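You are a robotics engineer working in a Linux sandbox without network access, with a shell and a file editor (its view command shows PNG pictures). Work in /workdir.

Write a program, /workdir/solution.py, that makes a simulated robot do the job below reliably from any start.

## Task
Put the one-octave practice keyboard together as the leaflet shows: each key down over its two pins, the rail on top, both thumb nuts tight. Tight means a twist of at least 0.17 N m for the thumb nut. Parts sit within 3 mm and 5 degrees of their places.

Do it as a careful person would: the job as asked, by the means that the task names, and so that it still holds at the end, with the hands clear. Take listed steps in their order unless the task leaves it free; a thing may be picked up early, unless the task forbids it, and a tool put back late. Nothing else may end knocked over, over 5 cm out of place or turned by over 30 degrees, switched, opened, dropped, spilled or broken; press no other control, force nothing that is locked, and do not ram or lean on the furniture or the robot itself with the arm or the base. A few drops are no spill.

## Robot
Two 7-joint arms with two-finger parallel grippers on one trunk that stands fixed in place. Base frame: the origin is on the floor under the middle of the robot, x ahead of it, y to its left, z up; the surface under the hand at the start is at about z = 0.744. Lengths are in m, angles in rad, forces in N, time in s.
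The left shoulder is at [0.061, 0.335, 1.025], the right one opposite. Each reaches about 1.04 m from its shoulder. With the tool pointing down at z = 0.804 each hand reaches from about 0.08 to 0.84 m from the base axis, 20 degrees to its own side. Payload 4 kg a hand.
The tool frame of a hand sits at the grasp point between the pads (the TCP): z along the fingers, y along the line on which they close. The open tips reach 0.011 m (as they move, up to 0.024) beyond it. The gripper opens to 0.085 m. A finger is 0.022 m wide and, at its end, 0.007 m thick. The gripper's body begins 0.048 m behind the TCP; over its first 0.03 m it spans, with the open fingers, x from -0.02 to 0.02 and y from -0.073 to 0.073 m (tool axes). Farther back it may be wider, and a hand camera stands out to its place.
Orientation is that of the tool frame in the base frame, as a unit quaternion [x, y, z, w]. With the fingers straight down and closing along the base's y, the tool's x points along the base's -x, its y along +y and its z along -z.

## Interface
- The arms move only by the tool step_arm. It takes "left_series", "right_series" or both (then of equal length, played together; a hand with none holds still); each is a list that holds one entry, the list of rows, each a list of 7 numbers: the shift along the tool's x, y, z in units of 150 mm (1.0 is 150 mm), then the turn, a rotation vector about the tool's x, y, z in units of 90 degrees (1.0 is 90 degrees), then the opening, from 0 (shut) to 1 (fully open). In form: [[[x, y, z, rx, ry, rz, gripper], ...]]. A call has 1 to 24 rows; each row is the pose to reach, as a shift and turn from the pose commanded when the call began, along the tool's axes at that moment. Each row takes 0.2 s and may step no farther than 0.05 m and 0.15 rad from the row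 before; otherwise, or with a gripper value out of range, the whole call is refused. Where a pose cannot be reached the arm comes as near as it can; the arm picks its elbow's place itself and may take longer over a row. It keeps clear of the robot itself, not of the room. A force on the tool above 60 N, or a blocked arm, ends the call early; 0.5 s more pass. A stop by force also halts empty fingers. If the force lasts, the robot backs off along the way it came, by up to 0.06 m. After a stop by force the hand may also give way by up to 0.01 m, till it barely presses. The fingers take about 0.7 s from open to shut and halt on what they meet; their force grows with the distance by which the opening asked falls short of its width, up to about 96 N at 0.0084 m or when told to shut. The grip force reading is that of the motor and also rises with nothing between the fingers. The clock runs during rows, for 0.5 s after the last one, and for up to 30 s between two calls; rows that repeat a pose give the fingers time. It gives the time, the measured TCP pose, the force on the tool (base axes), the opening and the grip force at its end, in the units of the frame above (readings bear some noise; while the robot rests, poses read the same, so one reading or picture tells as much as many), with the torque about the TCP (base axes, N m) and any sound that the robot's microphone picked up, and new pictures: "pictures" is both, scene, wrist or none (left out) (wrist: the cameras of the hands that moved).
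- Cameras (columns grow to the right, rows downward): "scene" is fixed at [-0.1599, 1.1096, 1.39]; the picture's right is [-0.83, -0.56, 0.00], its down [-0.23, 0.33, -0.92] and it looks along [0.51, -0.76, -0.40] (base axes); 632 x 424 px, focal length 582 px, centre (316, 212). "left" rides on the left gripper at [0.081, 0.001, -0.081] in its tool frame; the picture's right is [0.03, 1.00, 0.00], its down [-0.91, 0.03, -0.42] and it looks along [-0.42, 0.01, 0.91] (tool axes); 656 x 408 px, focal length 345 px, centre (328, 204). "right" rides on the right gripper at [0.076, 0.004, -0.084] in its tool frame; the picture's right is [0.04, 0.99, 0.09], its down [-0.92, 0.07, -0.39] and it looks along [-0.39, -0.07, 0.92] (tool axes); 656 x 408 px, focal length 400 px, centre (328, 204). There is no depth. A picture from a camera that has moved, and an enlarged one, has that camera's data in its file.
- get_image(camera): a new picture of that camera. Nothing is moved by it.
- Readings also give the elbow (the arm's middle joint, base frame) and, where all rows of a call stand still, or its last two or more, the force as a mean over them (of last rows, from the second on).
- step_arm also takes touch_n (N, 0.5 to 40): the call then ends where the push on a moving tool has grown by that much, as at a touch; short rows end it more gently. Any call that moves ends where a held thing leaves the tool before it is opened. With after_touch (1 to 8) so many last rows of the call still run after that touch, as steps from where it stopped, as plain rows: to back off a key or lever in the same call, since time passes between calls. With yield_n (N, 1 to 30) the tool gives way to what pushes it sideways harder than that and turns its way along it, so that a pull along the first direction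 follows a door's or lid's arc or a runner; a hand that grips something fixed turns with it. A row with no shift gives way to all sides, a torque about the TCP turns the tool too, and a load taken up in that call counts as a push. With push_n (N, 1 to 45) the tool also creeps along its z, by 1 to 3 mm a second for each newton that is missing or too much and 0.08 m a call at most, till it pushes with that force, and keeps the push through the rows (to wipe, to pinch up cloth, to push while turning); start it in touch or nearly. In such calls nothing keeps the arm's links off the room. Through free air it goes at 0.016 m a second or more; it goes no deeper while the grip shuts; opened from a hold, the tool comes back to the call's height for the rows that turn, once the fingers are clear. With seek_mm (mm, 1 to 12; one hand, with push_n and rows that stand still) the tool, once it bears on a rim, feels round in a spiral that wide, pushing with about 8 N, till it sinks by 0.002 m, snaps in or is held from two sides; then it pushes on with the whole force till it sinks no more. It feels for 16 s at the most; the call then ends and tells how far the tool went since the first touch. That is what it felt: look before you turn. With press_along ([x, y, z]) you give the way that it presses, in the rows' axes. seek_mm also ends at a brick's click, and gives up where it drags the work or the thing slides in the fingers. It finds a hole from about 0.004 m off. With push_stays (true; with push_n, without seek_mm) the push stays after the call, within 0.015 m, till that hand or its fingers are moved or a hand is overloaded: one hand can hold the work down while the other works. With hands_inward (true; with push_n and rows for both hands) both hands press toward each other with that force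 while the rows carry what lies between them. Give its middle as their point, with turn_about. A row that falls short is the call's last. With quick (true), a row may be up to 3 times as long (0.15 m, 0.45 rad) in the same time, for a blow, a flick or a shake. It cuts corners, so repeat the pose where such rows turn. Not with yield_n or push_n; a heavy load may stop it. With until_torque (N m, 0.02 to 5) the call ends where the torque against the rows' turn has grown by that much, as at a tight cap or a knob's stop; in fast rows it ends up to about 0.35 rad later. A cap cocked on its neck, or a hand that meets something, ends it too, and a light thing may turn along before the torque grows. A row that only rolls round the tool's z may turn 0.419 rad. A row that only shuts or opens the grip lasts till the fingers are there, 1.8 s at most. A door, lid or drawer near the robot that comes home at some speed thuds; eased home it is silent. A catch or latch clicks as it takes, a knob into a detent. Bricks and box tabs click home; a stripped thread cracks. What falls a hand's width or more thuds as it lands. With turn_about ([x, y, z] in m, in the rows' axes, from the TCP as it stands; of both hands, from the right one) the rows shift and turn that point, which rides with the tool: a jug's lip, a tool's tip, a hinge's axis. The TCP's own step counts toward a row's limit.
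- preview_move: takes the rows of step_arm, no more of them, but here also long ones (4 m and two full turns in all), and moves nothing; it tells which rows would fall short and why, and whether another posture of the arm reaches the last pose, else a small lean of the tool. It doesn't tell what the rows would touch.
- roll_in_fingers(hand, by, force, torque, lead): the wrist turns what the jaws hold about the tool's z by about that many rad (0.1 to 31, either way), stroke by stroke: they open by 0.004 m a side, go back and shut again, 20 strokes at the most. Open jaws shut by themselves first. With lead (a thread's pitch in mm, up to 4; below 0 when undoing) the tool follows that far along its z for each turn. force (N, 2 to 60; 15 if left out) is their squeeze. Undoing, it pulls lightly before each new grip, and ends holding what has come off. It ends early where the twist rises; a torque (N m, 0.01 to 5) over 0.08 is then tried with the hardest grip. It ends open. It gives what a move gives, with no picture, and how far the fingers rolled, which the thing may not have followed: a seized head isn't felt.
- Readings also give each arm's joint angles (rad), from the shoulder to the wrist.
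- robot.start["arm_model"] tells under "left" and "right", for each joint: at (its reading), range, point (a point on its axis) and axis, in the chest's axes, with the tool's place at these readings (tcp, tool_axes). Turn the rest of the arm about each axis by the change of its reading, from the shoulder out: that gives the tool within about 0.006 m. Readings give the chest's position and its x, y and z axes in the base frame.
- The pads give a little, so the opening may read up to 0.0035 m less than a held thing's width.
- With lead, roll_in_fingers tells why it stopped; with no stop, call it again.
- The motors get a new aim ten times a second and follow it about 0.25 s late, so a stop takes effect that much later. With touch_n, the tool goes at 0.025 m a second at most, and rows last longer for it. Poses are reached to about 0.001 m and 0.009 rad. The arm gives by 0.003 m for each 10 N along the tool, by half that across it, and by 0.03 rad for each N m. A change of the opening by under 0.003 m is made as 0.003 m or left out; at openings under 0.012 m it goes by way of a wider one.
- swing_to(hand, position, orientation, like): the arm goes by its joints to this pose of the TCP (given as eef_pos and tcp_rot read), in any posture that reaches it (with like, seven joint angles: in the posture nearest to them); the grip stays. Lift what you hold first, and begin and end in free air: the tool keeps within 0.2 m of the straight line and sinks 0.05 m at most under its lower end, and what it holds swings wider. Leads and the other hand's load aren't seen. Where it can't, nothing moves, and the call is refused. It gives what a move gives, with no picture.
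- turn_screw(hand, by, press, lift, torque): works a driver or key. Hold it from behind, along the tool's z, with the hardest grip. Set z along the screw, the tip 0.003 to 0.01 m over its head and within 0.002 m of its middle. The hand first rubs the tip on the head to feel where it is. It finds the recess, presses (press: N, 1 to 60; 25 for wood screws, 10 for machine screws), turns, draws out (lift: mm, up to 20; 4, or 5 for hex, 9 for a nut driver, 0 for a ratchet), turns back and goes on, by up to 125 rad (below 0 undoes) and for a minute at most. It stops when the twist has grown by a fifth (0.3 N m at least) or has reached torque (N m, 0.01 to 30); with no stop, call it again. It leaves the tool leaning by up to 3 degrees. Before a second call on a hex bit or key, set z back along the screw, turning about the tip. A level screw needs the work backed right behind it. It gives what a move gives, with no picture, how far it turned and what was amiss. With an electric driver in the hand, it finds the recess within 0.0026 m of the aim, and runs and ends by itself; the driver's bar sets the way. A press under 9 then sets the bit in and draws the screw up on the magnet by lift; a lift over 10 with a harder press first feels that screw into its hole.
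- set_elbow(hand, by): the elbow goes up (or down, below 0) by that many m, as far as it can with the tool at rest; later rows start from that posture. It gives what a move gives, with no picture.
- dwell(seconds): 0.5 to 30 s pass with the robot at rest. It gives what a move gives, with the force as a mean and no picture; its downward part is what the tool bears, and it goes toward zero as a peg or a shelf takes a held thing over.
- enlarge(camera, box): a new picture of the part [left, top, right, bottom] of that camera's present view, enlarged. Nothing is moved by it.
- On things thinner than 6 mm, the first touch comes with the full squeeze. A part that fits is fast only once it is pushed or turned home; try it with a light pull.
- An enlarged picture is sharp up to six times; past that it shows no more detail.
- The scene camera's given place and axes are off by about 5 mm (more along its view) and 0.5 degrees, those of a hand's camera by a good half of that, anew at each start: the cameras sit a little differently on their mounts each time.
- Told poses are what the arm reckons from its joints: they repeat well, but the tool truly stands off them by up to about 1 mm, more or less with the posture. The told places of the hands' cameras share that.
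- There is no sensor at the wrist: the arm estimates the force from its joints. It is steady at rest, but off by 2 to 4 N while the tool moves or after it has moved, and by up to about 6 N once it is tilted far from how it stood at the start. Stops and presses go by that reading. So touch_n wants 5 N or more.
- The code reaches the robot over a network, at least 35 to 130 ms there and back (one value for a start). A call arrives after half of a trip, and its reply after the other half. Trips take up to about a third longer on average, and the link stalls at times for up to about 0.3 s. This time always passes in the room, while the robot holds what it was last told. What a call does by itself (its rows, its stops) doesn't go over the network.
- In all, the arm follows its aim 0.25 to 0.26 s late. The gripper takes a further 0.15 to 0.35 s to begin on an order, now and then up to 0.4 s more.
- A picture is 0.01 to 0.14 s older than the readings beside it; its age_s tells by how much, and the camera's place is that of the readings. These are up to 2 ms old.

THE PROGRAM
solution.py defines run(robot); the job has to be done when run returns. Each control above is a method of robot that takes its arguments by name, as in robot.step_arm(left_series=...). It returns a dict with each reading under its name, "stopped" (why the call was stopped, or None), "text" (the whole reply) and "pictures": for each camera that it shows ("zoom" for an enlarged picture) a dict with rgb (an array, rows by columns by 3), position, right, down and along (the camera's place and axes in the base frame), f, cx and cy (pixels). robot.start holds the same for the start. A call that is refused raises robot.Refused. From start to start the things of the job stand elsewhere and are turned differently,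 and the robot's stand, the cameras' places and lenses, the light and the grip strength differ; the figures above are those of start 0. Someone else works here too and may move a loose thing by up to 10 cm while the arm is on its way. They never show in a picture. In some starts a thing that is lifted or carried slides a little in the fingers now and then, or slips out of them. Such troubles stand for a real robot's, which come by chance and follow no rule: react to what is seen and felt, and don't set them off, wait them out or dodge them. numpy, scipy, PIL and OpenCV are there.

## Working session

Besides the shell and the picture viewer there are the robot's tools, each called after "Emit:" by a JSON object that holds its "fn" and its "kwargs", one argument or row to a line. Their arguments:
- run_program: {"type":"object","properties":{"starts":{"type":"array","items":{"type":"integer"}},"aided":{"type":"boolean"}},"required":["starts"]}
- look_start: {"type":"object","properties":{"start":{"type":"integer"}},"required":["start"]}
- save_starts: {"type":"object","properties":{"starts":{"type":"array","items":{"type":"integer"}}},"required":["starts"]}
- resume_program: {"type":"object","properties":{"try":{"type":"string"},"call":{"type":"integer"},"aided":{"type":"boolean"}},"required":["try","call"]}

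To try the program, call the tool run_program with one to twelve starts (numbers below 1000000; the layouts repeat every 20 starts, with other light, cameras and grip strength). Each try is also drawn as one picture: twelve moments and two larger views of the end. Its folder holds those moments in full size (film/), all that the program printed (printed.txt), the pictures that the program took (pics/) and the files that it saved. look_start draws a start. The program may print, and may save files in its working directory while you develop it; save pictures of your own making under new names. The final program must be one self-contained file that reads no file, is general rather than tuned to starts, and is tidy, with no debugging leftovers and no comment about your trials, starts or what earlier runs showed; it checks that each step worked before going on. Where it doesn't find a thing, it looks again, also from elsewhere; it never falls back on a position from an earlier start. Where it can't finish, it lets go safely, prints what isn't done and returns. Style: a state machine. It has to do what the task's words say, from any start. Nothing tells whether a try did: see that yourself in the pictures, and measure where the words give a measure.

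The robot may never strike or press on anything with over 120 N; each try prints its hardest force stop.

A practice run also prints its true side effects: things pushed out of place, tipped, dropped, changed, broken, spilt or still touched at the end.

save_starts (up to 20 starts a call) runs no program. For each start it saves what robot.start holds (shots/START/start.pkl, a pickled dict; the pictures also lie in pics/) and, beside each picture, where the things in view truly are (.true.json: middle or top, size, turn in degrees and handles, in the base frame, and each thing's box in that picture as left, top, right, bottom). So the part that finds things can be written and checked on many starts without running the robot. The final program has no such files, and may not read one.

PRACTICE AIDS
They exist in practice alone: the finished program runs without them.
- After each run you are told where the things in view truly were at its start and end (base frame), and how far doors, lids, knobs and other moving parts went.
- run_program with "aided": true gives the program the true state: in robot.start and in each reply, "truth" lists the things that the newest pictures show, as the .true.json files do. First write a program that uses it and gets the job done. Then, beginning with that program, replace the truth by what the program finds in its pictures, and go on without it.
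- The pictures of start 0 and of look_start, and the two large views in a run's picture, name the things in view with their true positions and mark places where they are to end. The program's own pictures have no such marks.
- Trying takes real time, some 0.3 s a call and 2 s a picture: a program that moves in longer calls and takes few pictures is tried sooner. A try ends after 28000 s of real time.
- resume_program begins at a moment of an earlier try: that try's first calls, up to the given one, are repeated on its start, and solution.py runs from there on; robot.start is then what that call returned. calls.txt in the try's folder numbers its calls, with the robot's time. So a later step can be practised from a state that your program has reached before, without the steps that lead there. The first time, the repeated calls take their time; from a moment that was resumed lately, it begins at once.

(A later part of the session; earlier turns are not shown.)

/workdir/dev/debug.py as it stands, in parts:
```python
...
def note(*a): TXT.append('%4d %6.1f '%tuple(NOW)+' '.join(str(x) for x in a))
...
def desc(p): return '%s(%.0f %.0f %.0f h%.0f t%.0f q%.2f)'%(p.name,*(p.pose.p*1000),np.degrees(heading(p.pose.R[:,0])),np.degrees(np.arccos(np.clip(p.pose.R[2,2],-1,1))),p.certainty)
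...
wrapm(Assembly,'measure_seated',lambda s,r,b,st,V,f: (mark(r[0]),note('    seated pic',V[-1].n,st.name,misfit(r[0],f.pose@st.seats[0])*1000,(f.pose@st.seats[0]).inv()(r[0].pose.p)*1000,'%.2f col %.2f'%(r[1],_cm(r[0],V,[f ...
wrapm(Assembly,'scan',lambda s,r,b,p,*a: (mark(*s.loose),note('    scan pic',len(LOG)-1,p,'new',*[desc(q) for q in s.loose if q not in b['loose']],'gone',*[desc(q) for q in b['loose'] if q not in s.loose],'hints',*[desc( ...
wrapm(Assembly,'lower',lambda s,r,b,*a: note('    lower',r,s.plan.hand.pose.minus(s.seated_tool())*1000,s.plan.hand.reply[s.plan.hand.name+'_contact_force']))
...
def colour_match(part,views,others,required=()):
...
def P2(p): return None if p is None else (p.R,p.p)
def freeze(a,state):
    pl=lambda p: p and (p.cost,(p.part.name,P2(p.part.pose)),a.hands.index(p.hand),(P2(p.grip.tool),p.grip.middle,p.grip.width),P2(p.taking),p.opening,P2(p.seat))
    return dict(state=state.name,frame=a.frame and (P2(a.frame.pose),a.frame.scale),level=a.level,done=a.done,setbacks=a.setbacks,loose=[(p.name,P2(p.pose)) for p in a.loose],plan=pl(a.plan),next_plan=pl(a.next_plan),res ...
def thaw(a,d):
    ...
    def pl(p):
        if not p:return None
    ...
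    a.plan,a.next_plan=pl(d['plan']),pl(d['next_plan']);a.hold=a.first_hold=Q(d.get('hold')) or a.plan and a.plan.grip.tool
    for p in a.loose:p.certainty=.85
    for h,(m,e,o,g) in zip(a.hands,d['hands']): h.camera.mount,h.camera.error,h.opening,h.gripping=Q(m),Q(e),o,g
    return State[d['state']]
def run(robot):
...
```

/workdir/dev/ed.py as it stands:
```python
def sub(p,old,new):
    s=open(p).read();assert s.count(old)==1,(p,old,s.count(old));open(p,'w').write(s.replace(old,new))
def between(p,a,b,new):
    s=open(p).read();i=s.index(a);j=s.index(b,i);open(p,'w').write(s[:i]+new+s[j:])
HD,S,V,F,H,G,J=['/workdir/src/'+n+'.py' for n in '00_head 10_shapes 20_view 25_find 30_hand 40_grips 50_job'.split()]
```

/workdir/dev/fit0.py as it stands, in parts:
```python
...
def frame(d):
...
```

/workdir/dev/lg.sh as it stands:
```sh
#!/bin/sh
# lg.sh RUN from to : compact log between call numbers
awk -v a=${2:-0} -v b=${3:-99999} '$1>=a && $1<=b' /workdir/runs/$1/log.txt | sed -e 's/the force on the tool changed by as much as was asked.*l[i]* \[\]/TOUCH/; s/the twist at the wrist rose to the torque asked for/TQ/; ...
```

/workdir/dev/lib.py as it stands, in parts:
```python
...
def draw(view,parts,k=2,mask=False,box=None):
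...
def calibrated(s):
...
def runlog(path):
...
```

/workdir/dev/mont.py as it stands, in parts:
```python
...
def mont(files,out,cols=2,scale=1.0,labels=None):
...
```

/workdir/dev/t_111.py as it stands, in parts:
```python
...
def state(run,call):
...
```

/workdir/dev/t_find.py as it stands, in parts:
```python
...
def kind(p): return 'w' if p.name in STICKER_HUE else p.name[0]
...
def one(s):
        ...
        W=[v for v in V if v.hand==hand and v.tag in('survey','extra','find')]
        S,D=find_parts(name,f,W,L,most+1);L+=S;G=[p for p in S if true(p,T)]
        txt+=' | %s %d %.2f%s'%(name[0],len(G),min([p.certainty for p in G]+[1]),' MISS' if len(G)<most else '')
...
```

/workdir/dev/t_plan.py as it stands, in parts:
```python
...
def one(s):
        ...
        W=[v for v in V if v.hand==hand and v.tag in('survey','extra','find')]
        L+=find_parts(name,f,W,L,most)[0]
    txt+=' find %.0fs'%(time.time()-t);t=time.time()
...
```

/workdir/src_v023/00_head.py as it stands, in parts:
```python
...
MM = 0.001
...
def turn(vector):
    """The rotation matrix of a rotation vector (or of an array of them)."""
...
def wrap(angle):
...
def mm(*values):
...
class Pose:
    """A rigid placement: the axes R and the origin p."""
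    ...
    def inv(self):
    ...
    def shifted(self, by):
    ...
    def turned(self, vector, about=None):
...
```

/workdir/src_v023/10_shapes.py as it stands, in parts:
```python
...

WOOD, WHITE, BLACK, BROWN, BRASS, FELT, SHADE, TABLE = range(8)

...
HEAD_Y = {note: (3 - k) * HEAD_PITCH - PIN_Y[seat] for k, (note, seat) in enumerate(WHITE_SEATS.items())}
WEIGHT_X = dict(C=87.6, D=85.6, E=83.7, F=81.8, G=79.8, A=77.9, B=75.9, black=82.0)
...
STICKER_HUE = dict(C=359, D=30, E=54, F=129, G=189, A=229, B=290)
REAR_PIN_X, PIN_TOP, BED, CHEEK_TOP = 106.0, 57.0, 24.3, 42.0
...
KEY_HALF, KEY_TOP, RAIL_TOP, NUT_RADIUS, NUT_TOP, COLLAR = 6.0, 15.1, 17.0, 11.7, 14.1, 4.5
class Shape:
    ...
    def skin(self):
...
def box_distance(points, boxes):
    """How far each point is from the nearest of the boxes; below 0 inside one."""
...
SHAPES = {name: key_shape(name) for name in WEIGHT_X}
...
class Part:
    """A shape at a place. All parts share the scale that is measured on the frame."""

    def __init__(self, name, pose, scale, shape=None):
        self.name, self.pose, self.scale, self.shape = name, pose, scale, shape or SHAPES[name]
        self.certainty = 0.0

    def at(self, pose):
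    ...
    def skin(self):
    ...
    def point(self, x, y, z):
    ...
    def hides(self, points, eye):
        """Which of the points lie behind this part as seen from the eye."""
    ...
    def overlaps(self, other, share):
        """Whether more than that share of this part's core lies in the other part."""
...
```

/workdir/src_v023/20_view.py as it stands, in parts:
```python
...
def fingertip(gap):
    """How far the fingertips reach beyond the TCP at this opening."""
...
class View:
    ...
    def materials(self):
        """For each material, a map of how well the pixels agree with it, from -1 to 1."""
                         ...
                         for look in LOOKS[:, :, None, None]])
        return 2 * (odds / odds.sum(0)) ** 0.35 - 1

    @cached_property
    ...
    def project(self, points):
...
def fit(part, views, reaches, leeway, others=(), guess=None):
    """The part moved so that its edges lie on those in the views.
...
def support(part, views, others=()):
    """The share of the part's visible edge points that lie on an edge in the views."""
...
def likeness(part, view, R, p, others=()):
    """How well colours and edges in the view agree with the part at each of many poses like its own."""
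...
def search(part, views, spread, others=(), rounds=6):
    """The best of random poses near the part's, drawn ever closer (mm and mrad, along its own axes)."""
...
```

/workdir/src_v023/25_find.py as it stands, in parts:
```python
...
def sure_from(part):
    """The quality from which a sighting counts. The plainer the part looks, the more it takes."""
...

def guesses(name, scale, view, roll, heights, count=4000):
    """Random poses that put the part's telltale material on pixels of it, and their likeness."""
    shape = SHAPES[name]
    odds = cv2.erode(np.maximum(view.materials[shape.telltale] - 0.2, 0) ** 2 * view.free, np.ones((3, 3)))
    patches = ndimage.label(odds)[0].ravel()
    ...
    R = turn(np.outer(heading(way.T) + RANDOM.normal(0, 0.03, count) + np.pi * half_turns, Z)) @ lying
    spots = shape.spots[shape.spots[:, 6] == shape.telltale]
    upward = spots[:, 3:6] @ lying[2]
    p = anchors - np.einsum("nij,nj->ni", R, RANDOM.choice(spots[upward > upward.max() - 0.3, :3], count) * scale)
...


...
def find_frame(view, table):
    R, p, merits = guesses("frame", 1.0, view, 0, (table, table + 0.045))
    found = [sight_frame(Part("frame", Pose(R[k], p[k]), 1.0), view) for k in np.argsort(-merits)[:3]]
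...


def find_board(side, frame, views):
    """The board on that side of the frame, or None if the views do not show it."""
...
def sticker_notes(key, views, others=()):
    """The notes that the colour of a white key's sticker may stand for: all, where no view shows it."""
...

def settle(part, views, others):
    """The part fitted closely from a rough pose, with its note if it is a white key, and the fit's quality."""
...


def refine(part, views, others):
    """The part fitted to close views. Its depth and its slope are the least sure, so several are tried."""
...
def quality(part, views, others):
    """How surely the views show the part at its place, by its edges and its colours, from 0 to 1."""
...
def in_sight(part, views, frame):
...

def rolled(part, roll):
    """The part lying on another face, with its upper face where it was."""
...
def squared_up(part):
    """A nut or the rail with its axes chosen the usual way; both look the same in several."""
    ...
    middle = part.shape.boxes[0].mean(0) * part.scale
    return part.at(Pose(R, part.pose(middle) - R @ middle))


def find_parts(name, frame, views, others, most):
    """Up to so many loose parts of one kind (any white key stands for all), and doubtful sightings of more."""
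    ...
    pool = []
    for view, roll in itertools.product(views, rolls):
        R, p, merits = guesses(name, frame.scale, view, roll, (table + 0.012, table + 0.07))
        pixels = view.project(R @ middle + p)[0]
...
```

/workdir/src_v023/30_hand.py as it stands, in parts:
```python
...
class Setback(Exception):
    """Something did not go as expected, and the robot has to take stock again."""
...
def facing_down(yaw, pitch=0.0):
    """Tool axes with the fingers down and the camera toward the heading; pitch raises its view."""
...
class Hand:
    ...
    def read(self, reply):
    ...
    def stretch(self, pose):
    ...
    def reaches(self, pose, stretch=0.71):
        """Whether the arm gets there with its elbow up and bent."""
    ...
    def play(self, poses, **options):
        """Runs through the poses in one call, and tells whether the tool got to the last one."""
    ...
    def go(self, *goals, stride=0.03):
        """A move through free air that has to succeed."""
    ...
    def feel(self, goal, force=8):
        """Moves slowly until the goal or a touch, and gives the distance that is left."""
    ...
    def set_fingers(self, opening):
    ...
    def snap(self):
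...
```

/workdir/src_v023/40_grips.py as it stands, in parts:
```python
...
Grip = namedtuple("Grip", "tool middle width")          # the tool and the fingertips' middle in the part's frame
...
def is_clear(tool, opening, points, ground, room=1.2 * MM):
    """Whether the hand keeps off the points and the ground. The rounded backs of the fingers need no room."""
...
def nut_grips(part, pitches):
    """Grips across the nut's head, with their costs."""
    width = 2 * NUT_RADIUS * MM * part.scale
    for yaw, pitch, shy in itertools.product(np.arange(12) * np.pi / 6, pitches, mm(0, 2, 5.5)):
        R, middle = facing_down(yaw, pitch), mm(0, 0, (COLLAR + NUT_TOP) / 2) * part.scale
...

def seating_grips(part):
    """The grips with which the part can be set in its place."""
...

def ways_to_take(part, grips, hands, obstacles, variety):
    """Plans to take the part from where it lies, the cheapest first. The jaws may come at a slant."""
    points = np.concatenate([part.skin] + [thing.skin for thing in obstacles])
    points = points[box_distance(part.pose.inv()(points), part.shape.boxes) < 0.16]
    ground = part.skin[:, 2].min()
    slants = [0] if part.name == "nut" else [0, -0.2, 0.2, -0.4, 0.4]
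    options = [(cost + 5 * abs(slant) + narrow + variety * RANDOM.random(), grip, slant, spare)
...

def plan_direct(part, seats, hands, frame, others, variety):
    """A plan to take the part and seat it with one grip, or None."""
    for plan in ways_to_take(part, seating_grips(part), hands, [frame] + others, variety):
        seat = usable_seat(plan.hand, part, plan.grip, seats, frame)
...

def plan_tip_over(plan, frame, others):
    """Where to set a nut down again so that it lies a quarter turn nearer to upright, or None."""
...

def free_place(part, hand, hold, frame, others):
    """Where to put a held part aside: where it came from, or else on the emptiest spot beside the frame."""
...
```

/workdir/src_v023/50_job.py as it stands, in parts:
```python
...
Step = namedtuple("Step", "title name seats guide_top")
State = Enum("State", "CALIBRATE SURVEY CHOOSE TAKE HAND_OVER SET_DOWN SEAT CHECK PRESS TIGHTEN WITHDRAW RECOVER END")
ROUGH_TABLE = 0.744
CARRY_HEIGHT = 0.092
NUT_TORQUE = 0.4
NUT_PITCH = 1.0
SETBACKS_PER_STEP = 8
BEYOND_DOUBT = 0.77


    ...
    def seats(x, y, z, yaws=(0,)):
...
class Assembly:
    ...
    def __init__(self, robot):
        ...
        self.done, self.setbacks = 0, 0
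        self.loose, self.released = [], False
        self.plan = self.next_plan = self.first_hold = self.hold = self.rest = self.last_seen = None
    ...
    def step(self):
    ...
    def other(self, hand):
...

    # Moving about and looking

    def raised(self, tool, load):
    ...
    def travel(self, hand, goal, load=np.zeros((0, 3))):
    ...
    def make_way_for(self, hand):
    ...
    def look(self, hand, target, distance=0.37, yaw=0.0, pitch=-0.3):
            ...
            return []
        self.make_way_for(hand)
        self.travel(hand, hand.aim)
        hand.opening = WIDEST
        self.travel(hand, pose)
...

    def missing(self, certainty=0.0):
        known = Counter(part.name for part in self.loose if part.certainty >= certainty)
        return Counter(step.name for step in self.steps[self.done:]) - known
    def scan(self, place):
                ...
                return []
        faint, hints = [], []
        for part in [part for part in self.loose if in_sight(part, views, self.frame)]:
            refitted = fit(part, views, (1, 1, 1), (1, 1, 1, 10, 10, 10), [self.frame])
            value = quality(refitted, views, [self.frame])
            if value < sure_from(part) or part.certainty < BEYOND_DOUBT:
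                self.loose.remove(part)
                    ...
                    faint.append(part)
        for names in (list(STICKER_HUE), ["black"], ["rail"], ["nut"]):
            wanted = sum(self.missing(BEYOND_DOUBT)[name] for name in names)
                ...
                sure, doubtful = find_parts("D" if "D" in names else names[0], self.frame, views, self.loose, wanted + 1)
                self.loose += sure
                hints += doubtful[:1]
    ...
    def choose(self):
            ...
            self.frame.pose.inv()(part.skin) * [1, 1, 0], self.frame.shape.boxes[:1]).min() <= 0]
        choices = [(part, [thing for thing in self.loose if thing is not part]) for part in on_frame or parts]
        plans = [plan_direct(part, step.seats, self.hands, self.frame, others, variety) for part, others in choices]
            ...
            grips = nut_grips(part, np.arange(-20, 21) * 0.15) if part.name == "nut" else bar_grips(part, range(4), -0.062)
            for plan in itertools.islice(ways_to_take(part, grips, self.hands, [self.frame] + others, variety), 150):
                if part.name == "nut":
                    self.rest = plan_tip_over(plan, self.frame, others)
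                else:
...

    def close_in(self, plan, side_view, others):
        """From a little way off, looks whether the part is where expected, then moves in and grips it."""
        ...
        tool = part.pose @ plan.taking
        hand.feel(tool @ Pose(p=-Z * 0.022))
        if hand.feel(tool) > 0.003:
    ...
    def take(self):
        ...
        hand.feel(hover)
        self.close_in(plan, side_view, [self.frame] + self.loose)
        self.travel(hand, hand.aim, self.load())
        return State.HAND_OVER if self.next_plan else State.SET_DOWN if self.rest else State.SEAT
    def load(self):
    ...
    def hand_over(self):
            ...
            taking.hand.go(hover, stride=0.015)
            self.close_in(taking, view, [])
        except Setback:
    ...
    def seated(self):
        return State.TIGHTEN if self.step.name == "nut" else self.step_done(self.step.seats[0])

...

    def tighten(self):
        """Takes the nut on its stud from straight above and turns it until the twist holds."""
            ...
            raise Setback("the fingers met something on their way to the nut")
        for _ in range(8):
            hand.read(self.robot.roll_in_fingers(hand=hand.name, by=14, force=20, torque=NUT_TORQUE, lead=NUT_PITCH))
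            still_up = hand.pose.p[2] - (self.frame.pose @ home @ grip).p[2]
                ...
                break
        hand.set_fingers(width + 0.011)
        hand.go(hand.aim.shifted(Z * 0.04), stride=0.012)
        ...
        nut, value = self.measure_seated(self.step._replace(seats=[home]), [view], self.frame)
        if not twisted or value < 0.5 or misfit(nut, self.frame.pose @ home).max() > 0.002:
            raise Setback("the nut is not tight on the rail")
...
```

```bash
cd /workdir && cat > /tmp/e1.py <<'E'
exec(open('/workdir/dev/ed.py').read())
sub(V,'''        return 2 * (odds / odds.sum(0)) ** 0.35 - 1
''','''        odds /= odds.sum(0)
        odds[WOOD] += 0.5 * odds[SHADED_WOOD]
        return 2 * odds ** 0.35 - 1
''')
sub(S,'FELT, SHADE, TABLE','FELT, SHADED_WOOD, TABLE')
sub(F,'''def guesses(name, scale, view, roll, heights, count=4000):
    """Random poses that put the part's telltale material on pixels of it, and their likeness."""
    shape = SHAPES[name]
    odds = cv2.erode(np.maximum(view.materials[shape.telltale] - 0.2, 0) ** 2 * view.free, np.ones((3, 3)))''','''def guesses(name, scale, view, roll, material, heights, count=4000):
    """Random poses that put one of the part's materials on pixels of it, and their likeness."""
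    shape = SHAPES[name]
    odds = cv2.erode(np.maximum(view.materials[material] - 0.2, 0) ** 2 * view.free, np.ones((3, 3)))''')
sub(F,'''    spots = shape.spots[shape.spots[:, 6] == shape.telltale]
    upward''','''    spots = shape.spots[shape.spots[:, 6] == material]
    upward''')
sub(F,'guesses("frame", 1.0, view, 0, (table','guesses("frame", 1.0, view, 0, FELT, (table')
sub(F,'''    for view, roll in itertools.product(views, rolls):
        R, p, merits = guesses(name, frame.scale, view, roll, (table + 0.012, table + 0.07))''','''    for view, roll, material in itertools.product(views, rolls, [shape.telltale] + [BRASS] * (name in WEIGHT_X)):
        R, p, merits = guesses(name, frame.scale, view, roll, material, (table + 0.012, table + 0.07))''')
E
python /tmp/e1.py; cat > /tmp/t.py <<'E'
exec(open('dev/t_111.py').read())
V=runlog('022_start111');a=state('022_start111',186)
for rep in range(2):
  for W in (V[48:51],V[51:54],V[54:57],V[57:60]):
    t=time.time();S,D=find_parts('F',a.frame,W,a.loose,2);print([desc(p) for p in S],[desc(p) for p in D[:2]],'%.0fs'%(time.time()-t))
E
python /tmp/t.py
```

```text
['F(425 220 737 h2 t68 q0.78)'] [] 51s
['F(425 220 737 h2 t67 q0.74)'] ['F(445 137 819 h3 t178 q0.53)'] 40s
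['F(425 217 741 h2 t84 q0.75)'] ['D(460 139 819 h2 t170 q0.50)', 'A(445 161 804 h2 t1 q0.46)'] 49s
['F(425 220 737 h3 t66 q0.80)'] ['E(425 215 751 h3 t115 q0.61)', 'B(440 188 816 h3 t177 q0.51)'] 50s
['F(425 220 737 h2 t68 q0.79)'] ['D(443 172 813 h2 t166 q0.49)'] 45s
['F(425 219 738 h3 t71 q0.76)'] ['E(443 170 809 h2 t113 q0.46)', 'B(219 -95 784 h91 t120 q0.41)'] 48s
['A(424 217 742 h3 t82 q0.75)'] ['D(442 128 778 h3 t8 q0.50)', 'A(445 162 803 h3 t3 q0.48)'] 50s
['F(425 220 737 h3 t66 q0.78)'] ['D(439 189 817 h5 t175 q0.52)', 'A(440 187 816 h4 t176 q0.52)'] 51s
```

```bash
cd /workdir && cat > /tmp/e2.py <<'E'
exec(open('/workdir/dev/ed.py').read())
sub(F,'''def guesses(''','''def beyond_doubt(part):
    return part.certainty > sure_from(part) + 0.14


def guesses(''')
between(F,'def settle(','def refine(','''def settle(part, views, others, wanted):
    """The part fitted closely from a rough pose, with its certainty and, if it is a white key, its note."""
    spread = (4, 4, 4, 100, 100, 200) if part.name == "nut" else (8, 3, 3, 200, 30, 20)
    part, _ = search(part, views, spread, others, rounds=4)
    names = sticker_notes(part, views, others) if part.name in STICKER_HUE else [part.name]
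    results = []
    for name in [name for name in names if name in wanted] or names:
        near, _ = search(Part(name, part.pose, part.scale), views, np.multiply(spread, 0.6), others, rounds=4)
        results.append(fit(near, views, (2, 1.5, 1, 1), (6, 6, 6, 200, 200, 200), others))
        results[-1].certainty = quality(results[-1], views, others)
    return max(results, key=lambda result: result.certainty)


''')
s=open(F).read();i=s.index('def find_parts(')
open(F,'w').write(s[:i]+'''def candidates(name, frame, views):
    """Rough sightings of a part, the likeliest first, each with its view and the pixel of its telltale."""
    table, shape, pool = frame.pose.p[2], SHAPES[name], []
    for view, roll, material in itertools.product(views, rolls(name), [shape.telltale] + [BRASS] * (name in WEIGHT_X)):
        R, p, merits = guesses(name, frame.scale, view, roll, material, (table + 0.012, table + 0.07))
        anchors = R @ shape.spots[shape.spots[:, 6] == material, :3].mean(0) * frame.scale + p
        pixels = view.project(anchors)[0]
        while merits.max() > 0.28:
            k = merits.argmax()
            merit = merits[k] * (1.7 if roll == 0 else 1)
            pool.append((merit, Part(name, Pose(R[k], p[k]), frame.scale), view.pose.p, anchors[k]))
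            merits[np.linalg.norm(pixels - pixels[k], axis=1) < 14] = 0
    return [entry[1:] for entry in sorted(pool, key=lambda entry: -entry[0])[:600]]


def find_parts(wanted, frame, views, others):
    """Sure and doubtful sightings of the wanted parts (a count by name), which are all of one kind."""
    table, solids = frame.pose.p[2], [frame] + others
    name = min(wanted, key=lambda name: abs(HEAD_Y.get(name, 0)))
    sure, doubtful, tried = [], [], 0
    for part, eye, anchor in candidates(name, frame, views):
        unseen = wanted - Counter(part.name for part in sure if beyond_doubt(part))
        if not unseen or len(sure) > sum(wanted.values()) or tried >= len(sure) + 24:
            break
        ray = (anchor - eye) / (anchor - eye)[2]
        if any(thing.hides(anchor[None] + ray * (table - anchor[2]), eye).all() for thing in sure + others):
            continue
        p = part.pose.p + np.outer(np.arange(0.005, 0.085, 0.002) + table - anchor[2], ray)
        R = np.repeat(part.pose.R[None], len(p), axis=0)
        best = sum(likeness(part, view, R, p) for view in views).argmax()
        part = part.at(Pose(R[best], p[best]))
        if any(part.overlaps(thing, 0.5) for thing in sure + solids):
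            continue
        tried += 1
        part = settle(part, views, solids, unseen)
        if part.certainty > 0.3 and (part.pose.R[2, 2] < 0.9 or part.certainty < 0.72):
            on_each_face = [settle(rolled(part, roll), views, solids, unseen) for roll in rolls(name, leaning=True)]
            part = max([part] + on_each_face, key=lambda part: part.certainty)
        if not any(part.overlaps(thing, 0.15) for thing in sure + solids) and part.skin[:, 2].min() > table - 0.006:
            is_sure = part.certainty > sure_from(part) and in_sight(part, views, frame)
            (sure if is_sure else doubtful).append(squared_up(part))
    doubtful.sort(key=lambda part: -part.certainty)
    return sure, [part for part in doubtful if part.certainty > sure_from(part) - 0.27]


''')
sub(F,'each with its view and the pixel of its telltale','each with the eye and the point that gave it away')
sub(F,'''def rolled(''','''def rolls(name, leaning=False):
    """The turns about its length with which a part may lie: on each face and, if asked for, leaning."""
    quarters = {"rail": [0, 1], "nut": [0, 1, 2]}.get(name, [0, 1, -1, 2] + [0.6, -0.6] * leaning)
    return np.array(quarters) * np.pi / 2


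def rolled(''')
sub(F,'''    return part.at(Pose(R, part.pose(middle) - R @ middle))''','''    return Part(part.name, Pose(R, part.pose(middle) - R @ middle), part.scale, certainty=part.certainty)''')
sub(S,'''scale, shape=None):
        self.name, self.pose, self.scale, self.shape = name, pose, scale, shape or SHAPES[name]
        self.certainty = 0.0''','''scale, shape=None, certainty=0.0):
        self.name, self.pose, self.scale, self.certainty = name, pose, scale, certainty
        self.shape = shape or SHAPES[name]''')
sub(J,'BEYOND_DOUBT = 0.77\n','')
sub(J,'''    def missing(self, certainty=0.0):
        known = Counter(part.name for part in self.loose if part.certainty >= certainty)''','''    def missing(self, counts=lambda part: True):
        known = Counter(part.name for part in self.loose if counts(part))''')
sub(J,'part.certainty < BEYOND_DOUBT','not beyond_doubt(part)')
between(J,'        for names in (list(STICKER_HUE)','                self.loose += sure','''        for kind in (STICKER_HUE, ["black"], ["rail"], ["nut"]):
            wanted = Counter(name for name in self.missing(beyond_doubt).elements() if name in kind)
            if wanted:
                sure, doubtful = find_parts(wanted, self.frame, views, self.loose)
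''')
for f in ('dev/t_find.py','dev/t_plan.py'):
    s=open(f).read().replace("find_parts(name,f,W,L,most+1)","find_parts(name,f,W,L,most)").replace("find_parts(name,f,W,L,most)","find_parts(Counter(list(STICKER_HUE) if name=='D' else [name]*most),f,W,L)");open(f,'w').write(s)
E
python /tmp/e2.py; sed -i "s/find_parts('F',a.frame,W,a.loose,2)/find_parts(Counter('F'),a.frame,W,a.loose)/" /tmp/t.py; python /tmp/t.py; time python dev/t_find.py
```

```text
['F(425 220 737 h3 t66 q0.77)'] [] 4s
['F(425 220 737 h2 t68 q0.79)'] [] 3s
['F(424 220 736 h2 t65 q0.79)'] [] 4s
['F(425 220 737 h3 t66 q0.80)'] ['D(434 155 766 h3 t12 q0.55)', 'F(441 175 812 h1 t178 q0.47)'] 14s
['F(425 220 737 h3 t66 q0.77)'] ['F(450 159 818 h2 t175 q0.46)'] 11s
['F(425 219 738 h3 t71 q0.75)'] ['F(445 136 818 h3 t170 q0.46)', 'F(445 149 820 h2 t169 q0.46)'] 23s
['F(424 220 736 h2 t65 q0.79)'] ['A(445 161 804 h3 t2 q0.47)'] 5s
['F(425 220 737 h3 t66 q0.78)'] ['G(429 184 804 h3 t16 q0.46)'] 4s
0: | D 7 0.72 | b 5 0.74 | r 1 0.86 | n 2 0.87 14s
1: | D 7 0.82 | b 5 0.79 | r 1 0.91 | n 2 0.90 7s
2: | D 7 0.83 | b 4 0.72 MISS | r 1 0.82 | n 2 0.79 17s
3: | D 7 0.78 | b 5 0.78 | r 1 0.85 | n 2 0.86 6s
4: | D 7 0.84 | b 5 0.86 | r 1 0.95 | n 2 0.80 6s
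5: | D 7 0.76 | b 5 0.81 | r 1 0.92 | n 2 0.89 9s
6: | D 7 0.82 | b 5 0.80 | r 1 0.86 | n 2 0.68 7s
7: | D 7 0.77 | b 5 0.79 | r 1 0.80 | n 2 0.82 10s
8: | D 7 0.77 | b 5 0.72 | r 1 0.80 | n 2 0.81 21s
9: | D 7 0.76 | b 5 0.78 | r 1 0.78 f0.60/t83 | n 2 0.75 16s
10: | D 7 0.76 | b 5 0.84 | r 1 0.86 | n 2 0.89 7s
11: | D 7 0.85 | b 5 0.80 | r 1 0.93 | n 2 0.89 7s
12: | D 7 0.79 | b 5 0.82 | r 1 0.89 | n 2 0.91 8s
13: | D 7 0.75 | b 5 0.80 | r 1 0.80 FALSE0.70/t20 | n 1 0.79 MISS 11s
14: | D 7 0.78 | b 5 0.77 | r 1 0.82 | n 1 0.79 MISS 7s
15: | D 7 0.82 | b 5 0.88 | r 1 0.93 | n 2 0.90 7s
16: | D 7 0.81 | b 5 0.86 | r 1 0.95 | n 2 0.90 7s
17: | D 7 0.82 | b 5 0.74 | r 1 0.91 | n 2 0.83 23s
18: | D 7 0.74 | b 5 0.75 | r 1 0.78 f0.62/t79 | n 2 0.82 29s
19: | D 7 0.75 f0.59/t178 | b 5 0.80 | r 1 0.86 | n 2 0.84 9s
40: | D 7 0.82 | b 5 0.85 | r 1 0.90 | n 2 0.87 7s
42: | D 7 0.87 | b 5 0.81 | r 1 0.86 | n 2 0.81 13s
real	2m11.120s
user	3m59.416s
sys	0m12.179s
```

```bash
cd /workdir && cat > /tmp/t.py <<'E'
exec(open('dev/t_111.py').read())
V,cams,T,f=calibrated(13)
print([(t['name'],t['centre'],t['tilt']) for t in T if t['name'] in('thumb nut','key rail')],f.pose.p)
W=[v for v in V if v.hand=='right' and v.tag in('survey','extra','find')]
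L=find_parts(Counter(['black']*5),f,W,[])[0]
P=[]
for rep in range(4):
    S,D=find_parts(Counter(['rail']*2),f,W,L);print([desc(p) for p in S+D[:2]]);P+=S[1:]
print([desc(p) for p in sum(find_parts(Counter(['nut']*2),f,W,L),[])])
mont([draw(v,P,1) for v in W],'pics/a.png',3,.8)
E
python /tmp/t.py
```

```text
[('key rail', [0.572, -0.141, 0.775], 0), ('thumb nut', [0.46, -0.409, 0.757], 0), ('thumb nut', [0.671, -0.364, 0.757], 0)] [0.59 0.1  0.75]
['rail(571 -141 768 h1 t0 q0.80)', 'rail(591 -258 762 h-166 t81 q0.60)', 'rail(588 -243 766 h14 t82 q0.60)']
['rail(571 -141 768 h1 t0 q0.80)', 'rail(529 283 762 h-176 t1 q0.50)', 'rail(585 -126 795 h180 t23 q0.44)']
['rail(571 -141 768 h-179 t0 q0.80)', 'rail(483 281 759 h-176 t2 q0.55)', 'rail(457 381 764 h3 t6 q0.53)']
['rail(571 -141 768 h-179 t0 q0.80)', 'rail(587 -245 771 h15 t73 q0.61)', 'rail(566 -120 752 h3 t14 q0.44)']
['nut(670 -364 752 h0 t0 q0.79)', 'nut(459 -408 753 h0 t0 q0.81)', 'nut(399 284 780 h-172 t71 q0.60)', 'nut(397 305 786 h5 t118 q0.56)', 'nut(387 429 772 h6 t116 q0.52)', 'nut(595 282 778 h4 t86 q0.51)', 'nut(386 421 750 h178 t11 q0.51)', 'nut(402 350 792 h10 t114 q0.51)', 'nut(403 339 769 h-164 t20 q0.50)', 'nut(621 361 796 h-29 t161 q0.46)']
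```

View /workdir/pics/a.png

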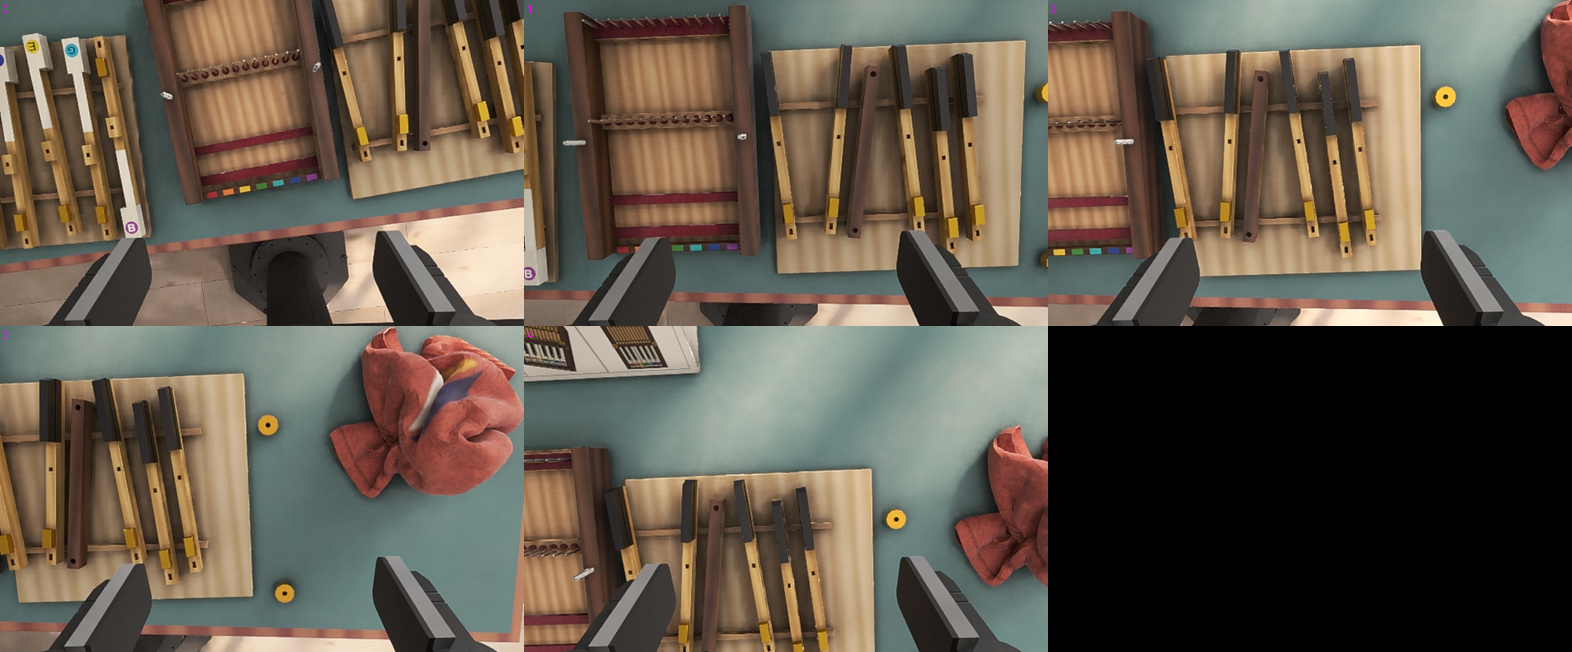

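```bash
cd /workdir && grep -n "left thumb" runs/022_start101/log.txt | head -3; dev/lg.sh 022_start101 $(grep "CHOOSE left thumb" runs/022_start101/log.txt | head -1 | awk '{print $1}') 99999 200 | grep -v "frame pic" | head -42
```

```text
244: 399  891.4 CHOOSE left thumb nut [-0.39  0.34  0.2   1.47  0.58] [ 0.63  0.75  0.09  1.09 -0.8 ]
246: 399  891.4 TAKE left thumb nut
251: 407  905.6 RECOVER left thumb nut
 399 891.4 seated pic 100 nut [0.25 0.15 0.08] [ 0.25 -0.15 0.07] 0.88 col 1.00
 399 891.4 CHOOSE left thumb nut [-0.39 0.34 0.2 1.47 0.58] [ 0.63 0.75 0.09 1.09 -0.8 ]
 399 891.4 plan nut(585 -401 746 h0 t0 q0.92) right cost 0.90 x 0 rot [ 0. 0. -0.3] slant 0.00 open 34.8 
 399 891.4 TAKE left thumb nut
 405 901.9 refine [ -1.14 -10.63 0.23 0.01 -0.02 4.89] 0.82
 405 901.9 close pic 102 nut(583 -412 747 h0 t0 q0.00) sup 0.81 col 1.00
 407 905.6 step_arm stopped in row 5 (right hand): TOUCH [[0.577, -0.4116, 0.7793]]
 407 905.6 SETBACK
 407 905.6 RECOVER left thumb nut
 408 906.8 SURVEY left thumb nut
 419 921.6 scan pic 105 [ 0.58 -0.4 0.75] new gone hints nut(695 -609 747 h0 t0 q0.47)
 419 921.6 CHOOSE left thumb nut [-0.39 0.34 0.2 1.47 0.58] [-0.14 0.18 0.15 0.94 -0.17]
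 419 921.6 plan nut(583 -412 746 h0 t0 q0.92) right cost 0.96 x 0 rot [0. 0. 0.3] slant 0.00 open 34.8 
 419 921.6 TAKE left thumb nut
 425 931.9 refine [-0.42 0.48 -0.2 -0.01 0.01 1.44] 0.84
 425 931.9 close pic 107 nut(583 -412 746 h0 t0 q0.00) sup 0.85 col 1.00
 427 935.5 step_arm stopped in row 5 (right hand): TOUCH [[0.5906, -0.4122, 0.7792]]
 427 935.5 SETBACK
 427 935.5 RECOVER left thumb nut
 428 936.9 SURVEY left thumb nut
 440 954.9 scan pic 110 [ 0.58 -0.41 0.75] new gone hints nut(689 -605 755 h118 t96 q0.48)
 440 954.9 CHOOSE left thumb nut [-0.39 0.34 0.2 1.47 0.58] [-0.17 0.19 0.16 0.94 -0.13]
 440 954.9 plan nut(583 -412 746 h0 t0 q0.94) right cost 0.97 x 0 rot [0. 0. 0.3] slant 0.00 open 34.8 
 440 954.9 TAKE left thumb nut
 446 965.2 refine [ 0.03 0.14 -0.23 -0.01 -0.01 1.2 ] 0.83
 446 965.2 close pic 112 nut(583 -412 746 h0 t0 q0.00) sup 0.80 col 1.00
 448 968.5 SETBACK
 448 968.5 RECOVER left thumb nut
 449 969.7 SURVEY left thumb nut
 461 987.3 scan pic 115 [ 0.58 -0.41 0.75] new gone hints nut(655 -10 791 h9 t15 q0.52)
 461 987.3 CHOOSE left thumb nut [-0.39 0.34 0.2 1.47 0.58] [-0.13 0.18 0.16 0.94 -0.17]
 461 987.3 plan nut(583 -412 747 h0 t0 q0.94) right cost 1.07 x 0 rot [-0. 1.05 0.3 ] slant 0.00 open 34.8 
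 461 987.3 TAKE left thumb nut
 467 999.7 refine [-0.06 0.29 -0.23 -0.02 -0. 0.69] 0.79
 467 999.7 close pic 117 nut(583 -412 746 h0 t0 q0.00) sup 0.81 col 1.00
 469 1003.4 step_arm stopped in row 5 (right hand): TOUCH [[0.5869, -0.4058, 0.7792]]
 469 1003.4 SETBACK
 469 1003.4 RECOVER left thumb nut
 470 1004.6 SURVEY left thumb nut
 482 1023.0 scan pic 120 [ 0.58 -0.41 0.75] new gone hints nut(638 -58 804 h136 t13 q0.52)
 482 1023.0 CHOOSE left thumb nut [-0.39 0.34 0.2 1.47 0.58] [-0.18 0.15 0.19 0.93 -0.08]
 482 1023.0 plan nut(583 -412 746 h0 t0 q0.93) right cost 1.10 x 0 rot [ 0. 0.52 -0.3 ] slant 0.00 open 34.8 
```

```bash
cd /workdir && cat > /tmp/e3.py <<'E'
exec(open('/workdir/dev/ed.py').read())
# grips
between(G,'    for yaw, pitch, shy in itertools','def seating_grips','''    offsets = mm((0, 0), (2, 0), (0, 3), (3.3, 0), (4.3, 0), (3.3, 3))
    for yaw, pitch, (shy, aside) in itertools.product(np.arange(12) * np.pi / 6, pitches, offsets):
        R, middle = facing_down(yaw, pitch), mm(0, 0, (COLLAR + NUT_TOP) / 2) * part.scale
        tool = Pose(R, middle + R @ [aside, 0, 3.5 * MM - fingertip(width)] + part.pose.R[2] * shy)
        yield 3 * abs(pitch) + 0.1 * abs(wrap(yaw)) + 250 * (shy + aside), Grip(tool, middle, width)


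''')
sub(G,'''def ways_to_take(''','''def surroundings(part, obstacles):
    """The points that the hand has to keep off while it takes the part, and the level of the ground."""
    ground = part.skin[:, 2].min()
    points = np.concatenate([thing.skin for thing in obstacles])
    near = (points[:, 2] > ground + 2 * MM) & (box_distance(part.pose.inv()(points), part.shape.boxes) < 0.16)
    return np.r_[part.skin, points[near]], ground


def ways_to_take(''')
between(G,'    points = np.concatenate([part.skin] + [thing','    slants =','''    points, ground = surroundings(part, obstacles)
''')
sub(G,'def plan_direct(part, seats, hands, frame, others, variety)','def plan_direct(part, seats, hands, frame, obstacles, variety)')
sub(G,'seating_grips(part), hands, [frame] + others, variety','seating_grips(part), hands, obstacles, variety')
between(G,'def plan_tip_over(','def free_place','''def plan_tip_over(plan, obstacles):
    """Where to set a nut down again so that it lies a quarter turn nearer to upright, or None."""
    nut = plan.part
    hinge, middle = (nut.pose @ plan.grip.tool).R[:, 1], nut.pose(plan.grip.middle)
    for way in (1, -1):
        tipped = nut.at(nut.pose.turned(hinge * way * np.pi / 2, middle))
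        rest = tipped.pose.shifted(Z * (nut.skin[:, 2].min() - tipped.skin[:, 2].min()))
        tool = rest @ plan.grip.tool
        if rest.R[2, 2] > nut.pose.R[2, 2] + 0.7 and plan.hand.reaches(tool):
            if is_clear(tool, plan.opening, *surroundings(nut.at(rest), obstacles)):
                return rest
    return None


''')
# job
sub(J,'''State = Enum("State", "CALIBRATE SURVEY CHOOSE TAKE HAND_OVER SET_DOWN SEAT CHECK PRESS TIGHTEN WITHDRAW RECOVER END")''',
'''State = Enum("State", "CALIBRATE SURVEY CHOOSE TAKE HAND_OVER SET_DOWN SEAT CHECK PRESS HOLD_FRAME TIGHTEN "
                      "WITHDRAW RECOVER END")''')
sub(J,'NUT_TORQUE = 0.4','NUT_TORQUE = 0.35')
sub(J,'self.loose, self.released = [], False','self.boards, self.loose, self.released = {}, [], False')
sub(J,'''    # Moving about and looking
''','''    def obstacles(self, part):
        return [thing for thing in (self.frame, *self.boards.values(), *self.loose) if thing and thing is not part]

    # Moving about and looking
''')
sub(J,'''        faint, hints = [], []
''','''        self.boards = {side: self.boards.get(side) or find_board(side, self.frame, views) for side in (1, -1)}
        faint, hints = [], []
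''')
sub(J,'[(part, [thing for thing in self.loose if thing is not part]) for part in on_frame or parts]','[(part, self.obstacles(part)) for part in on_frame or parts]')
sub(J,'self.hands, [self.frame] + others, variety), 150','self.hands, others, variety), 150')
sub(J,'plan_tip_over(plan, self.frame, others)','plan_tip_over(plan, others)')
between(J,'    def close_in(','        hand.feel(tool @ Pose(p=-Z * 0.022))','''    def look_closely(self, plan, side_view, others):
        """The part as the hand sees it from a little way off."""
        view = plan.hand.snap()
        part = refine(plan.part, [side_view, view], others)
        if support(part, [view], others) < 0.6 or colour_match(part, [view], others) < 0.55:
            raise Setback("the part is no longer where it was")
        part.certainty = plan.part.certainty
        return part

    def grasp(self, plan, part):
        hand, tool = plan.hand, part.pose @ plan.taking
''')
sub(J,'''        self.close_in(plan, side_view, [self.frame] + self.loose)
''','''        part = self.look_closely(plan, side_view, [self.frame] + self.loose)
        elsewhere = np.linalg.norm(part.pose(plan.grip.middle) - plan.part.pose(plan.grip.middle)) > 0.002
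        if elsewhere and not is_clear(part.pose @ plan.taking, plan.opening, *surroundings(part, self.obstacles(part))):
            self.loose.append(part)
            return State.CHOOSE
        self.grasp(plan, part)
''')
sub(J,'self.close_in(taking, view, [])','self.grasp(taking, self.look_closely(taking, view, []))')
sub(J,'return State.TIGHTEN if self.step.name','return State.HOLD_FRAME if self.step.name')
between(J,'    def tighten(','        width = 2 * NUT','''    def hold_frame(self):
        """Holds the frame down by the cheek opposite the nut, so that it cannot turn along with it."""
        hand = self.hands[int(self.step.seats[0].p[1] > 0)]
        R = self.frame.pose.R @ turn(-X * 0.35 * hand.side) @ facing_down(0)
        tools = [Pose(R, self.frame.point(x, 88 * hand.side, CHEEK_TOP) - R[:, 2] * fingertip(0)) for x in (-70, 60)]
        tool = min(tools, key=lambda tool: abs(hand.stretch(tool) - 0.48))
        self.make_way_for(hand)
        self.last_seen = self.frame.pose(self.step.seats[0].p)
        self.travel(hand, hand.aim)
        hand.opening = 0
        self.travel(hand, tool)
        hand.go(tool.shifted(Z * 0.015), stride=0.015)
        if hand.feel(tool.shifted(-Z * 0.005), force=6) > 0.013:
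            raise Setback("the fingers met something on their way to the frame")
        hand.play([hand.aim] * 6, push_n=15, push_stays=True, press_along=(-Z @ hand.aim.R).tolist())
        return State.TIGHTEN

    def tighten(self):
        """Takes the nut on its stud from straight above and turns it until the twist has held twice."""
        frame, stud = self.frame, self.step.seats[0]
        hand = self.hands[int(stud.p[1] < 0)]
''')
sub(J,'''        self.make_way_for(hand)
        self.last_seen = frame.pose(stud.p)
''','')
between(J,'        for _ in range(8):\n            hand.read(self.robot.roll','        hand.set_fingers(width + 0.011)','''        stops, torque = 0, max(NUT_TORQUE - 0.03 * self.setbacks, 0.26)
        for _ in range(10):
            hand.read(self.robot.roll_in_fingers(
                hand=hand.name, by=3 if stops else 14, force=20, torque=torque, lead=NUT_PITCH))
            stops += any(sign in (hand.reply["stopped"] or "") for sign in ("rose to the torque", "turns too hard"))
            if stops == 2 or hand.gap < width or hand.pose.p[2] < (self.frame.pose @ home @ grip).p[2] - 0.004:
                break
''')
sub(J,'''        if not twisted or value < 0.5''','''        self.travel(self.other(hand), self.other(hand).aim)
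        if stops < 2 or value < 0.5''')
D='/workdir/dev/debug.py'
sub(D,"return dict(state=state.name,","return dict(boards={s:(b.name,P2(b.pose)) for s,b in a.boards.items() if b},state=state.name,")
sub(D,"    for p in a.loose:p.certainty=.85\n","    for p in a.loose:p.certainty=.85\n    a.boards={s:Part(n,Q(p),k) for s,(n,p) in d.get('boards',{}).items()}\n")
sub(D,"'hints',*[desc(q) for q in r])","'hints',*[desc(q) for q in r],*[desc(q) for k,q in s.boards.items() if q and not b['boards'].get(k)])")
E
python /tmp/e3.py; cat > /tmp/t.py <<'E'
exec(open('dev/t_111.py').read())
for s in (100,101,104,107,108,110,111,116,117,119):
    run='022_start%d'%s;V=runlog(run);d=pickle.load(open('runs/%s/out.pkl'%run,'rb'))
    c=min(k for k,v in d['snaps'].items() if v['state']=='CHOOSE');a=state(run,c);W=[v for v in V[:25] if v.tag.startswith('SURVEY')];o=[]
    for i in range(0,len(W),3):
        a.boards={side:a.boards.get(side) or find_board(side,a.frame,W[i:i+3]) for side in(1,-1)};o.append(sum(map(bool,a.boards.values())))
    print(s,o,[b and (a.frame.pose.inv()(b.pose.p)*1000).round() for b in a.boards.values()]);B=a.boards
    if s==101:
        a=state(run,419);a.boards=B;t=time.time();a.choose();print(TXT[-1],time.time()-t)
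    if s==111:
        a=state(run,186);a.boards=B;a.loose+=find_parts(Counter('F'),a.frame,V[48:51],a.loose)[0];t=time.time()
        try:a.choose();print(TXT[-1],time.time()-t)
        except Setback as e:print(e,time.time()-t)
E
python /tmp/t.py; grep -h "roll_in" runs/022_start1{10,16}/log.txt | cut -c1-250 | head -20
```

```text
100 [1, 1, 2] [array([-58., 277.,  -1.]), array([ -21., -320.,   -1.])]
101 [1, 1, 2] [array([-26., 303.,  -0.]), array([ -46., -297.,   -1.])]
   0    0.0     plan nut(583 -412 746 h0 t0 q0.85) right cost 0.91 x 0 rot [ 0.   0.  -0.3] slant 0.00 open 34.8   0.09730339050292969
104 [1, 1, 2, 2] [array([-28., 299.,  -0.]), array([ -25., -288.,   -0.])]
107 [1, 1, 2] [array([ -5., 282.,  -1.]), array([ -71., -294.,   -1.])]
108 [1, 1, 2] [array([ 24., 332.,  -1.]), array([ -25., -297.,   -2.])]
110 [1, 1, 2, 2] [array([-56., 273.,  -1.]), array([   6., -323.,    1.])]
111 [1, 1, 2] [array([-23., 289.,   0.]), array([ -32., -315.,   -0.])]
there is no way to grip the part 4.160751581192017
116 [1, 1, 2] [array([ -6., 284.,  -0.]), array([ -20., -322.,    0.])]
117 [1, 1, 2] [array([-20., 299.,  -0.]), array([ -81., -314.,   -1.])]
119 [1, 1, 2] [array([-26., 314.,  -1.]), array([ -42., -287.,   -1.])]
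 414  771.1     roll_in_fingers  ['fingers rolled: 13.998', 'strokes: 6'] [[0.4601, 0.056, 0.8347]]
 415  831.0     roll_in_fingers  ['fingers rolled: 13.998', 'strokes: 6'] [[0.4596, 0.0567, 0.832]]
 416  872.0     roll_in_fingers the twist at the wrist rose to the torque asked for ['fingers rolled: 7.243', 'strokes: 4'] [[0.4603, 0.0569, 0.8312]]
 417  903.9     roll_in_fingers the twist at the wrist rose to the torque asked for ['fingers rolled: 1.239', 'strokes: 4'] [[0.4598, 0.0573, 0.831]]
 418  936.4     roll_in_fingers the twist at the wrist rose to the torque asked for ['fingers rolled: 4.904', 'strokes: 4'] [[0.4596, 0.057, 0.8316]]
 419 1008.8     roll_in_fingers  ['fingers rolled: 9.407', 'strokes: 9'] [[0.46, 0.0567, 0.8327]]
 420 1025.7     roll_in_fingers the twist at the wrist rose to the torque asked for ['fingers rolled: 1.065', 'strokes: 3'] [[0.4594, 0.057, 0.8333]]
 421 1091.2     roll_in_fingers  ['fingers rolled: 4.224', 'strokes: 9'] [[0.4601, 0.056, 0.8348]]
 437 1188.0     roll_in_fingers  ['fingers rolled: 8.727', 'strokes: 9'] [[0.4604, 0.0547, 0.8322]]
 438 1202.5     roll_in_fingers the twist at the wrist rose to the torque asked for ['fingers rolled: 0.681', 'strokes: 2'] [[0.4604, 0.055, 0.8327]]
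 439 1234.4     roll_in_fingers the twist at the wrist rose to the torque asked for ['fingers rolled: 3.875', 'strokes: 4'] [[0.4601, 0.0547, 0.8334]]
 440 1306.6     roll_in_fingers  ['fingers rolled: 13.439', 'strokes: 5'] [[0.4608, 0.0547, 0.836]]
 441 1367.1     roll_in_fingers the grip shut on nothing ['fingers rolled: 4.747', 'strokes: 6'] [[0.4596, 0.055, 0.8391]]
 455 1409.7     roll_in_fingers the twist at the wrist rose to the torque asked for ['fingers rolled: 1.239', 'strokes: 4'] [[0.4602, 0.0543, 0.8311]]
 456 1460.2     roll_in_fingers the twist at the wrist rose to the torque asked for ['fingers rolled: 6.283', 'strokes: 6'] [[0.4601, 0.0549, 0.8318]]
 457 1496.0     roll_in_fingers the twist at the wrist rose to the torque asked for ['fingers rolled: 2.793', 'strokes: 5'] [[0.4602, 0.0538, 0.8317]]
 458 1510.5     roll_in_fingers the twist at the wrist rose to the torque asked for ['fingers rolled: 0.785', 'strokes: 2'] [[0.4604, 0.0536, 0.832]]
 459 1552.4     roll_in_fingers the twist at the wrist rose to the torque asked for ['fingers rolled: 2.985', 'strokes: 6'] [[0.4599, 0.0543, 0.8319]]
 460 1571.1     roll_in_fingers the twist at the wrist rose to the torque asked for ['fingers rolled: 1.955', 'strokes: 3'] [[0.4596, 0.0543, 0.8323]]
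 461 1641.5     roll_in_fingers  ['fingers rolled: 7.976', 'strokes: 8'] [[0.4594, 0.0537, 0.8324]]
```

```bash
cd /workdir && cat > /tmp/t.py <<'E'
exec(open('dev/t_111.py').read())
run='022_start101';V=runlog(run);d=pickle.load(open('runs/%s/out.pkl'%run,'rb'))
c=min(k for k,v in d['snaps'].items() if v['state']=='CHOOSE');a=state(run,c);W=[v for v in V[:25] if v.tag.startswith('SURVEY')]
b=find_board(-1,a.frame,W[6:9]);print(desc(b),desc(a.frame));a=state(run,419);n=a.loose[0];print(b.pose.inv()(n.pose.p)*1000,desc(a.frame))
mont([draw(V[i],[b,n],1) for i in(104,107)],'pics/a.png',2,1)
E
python /tmp/t.py; grep -i "board\|side eff" runs/022_start101/*.txt | grep -v log.txt | cut -c1-300 | head
```

```text
right_board(527 -226 746 h3 t0 q0.00) frame(550 74 746 h4 t0 q0.00)
[ 37.64 452.61   3.46] frame(593 55 747 h-25 t0 q0.00)
```

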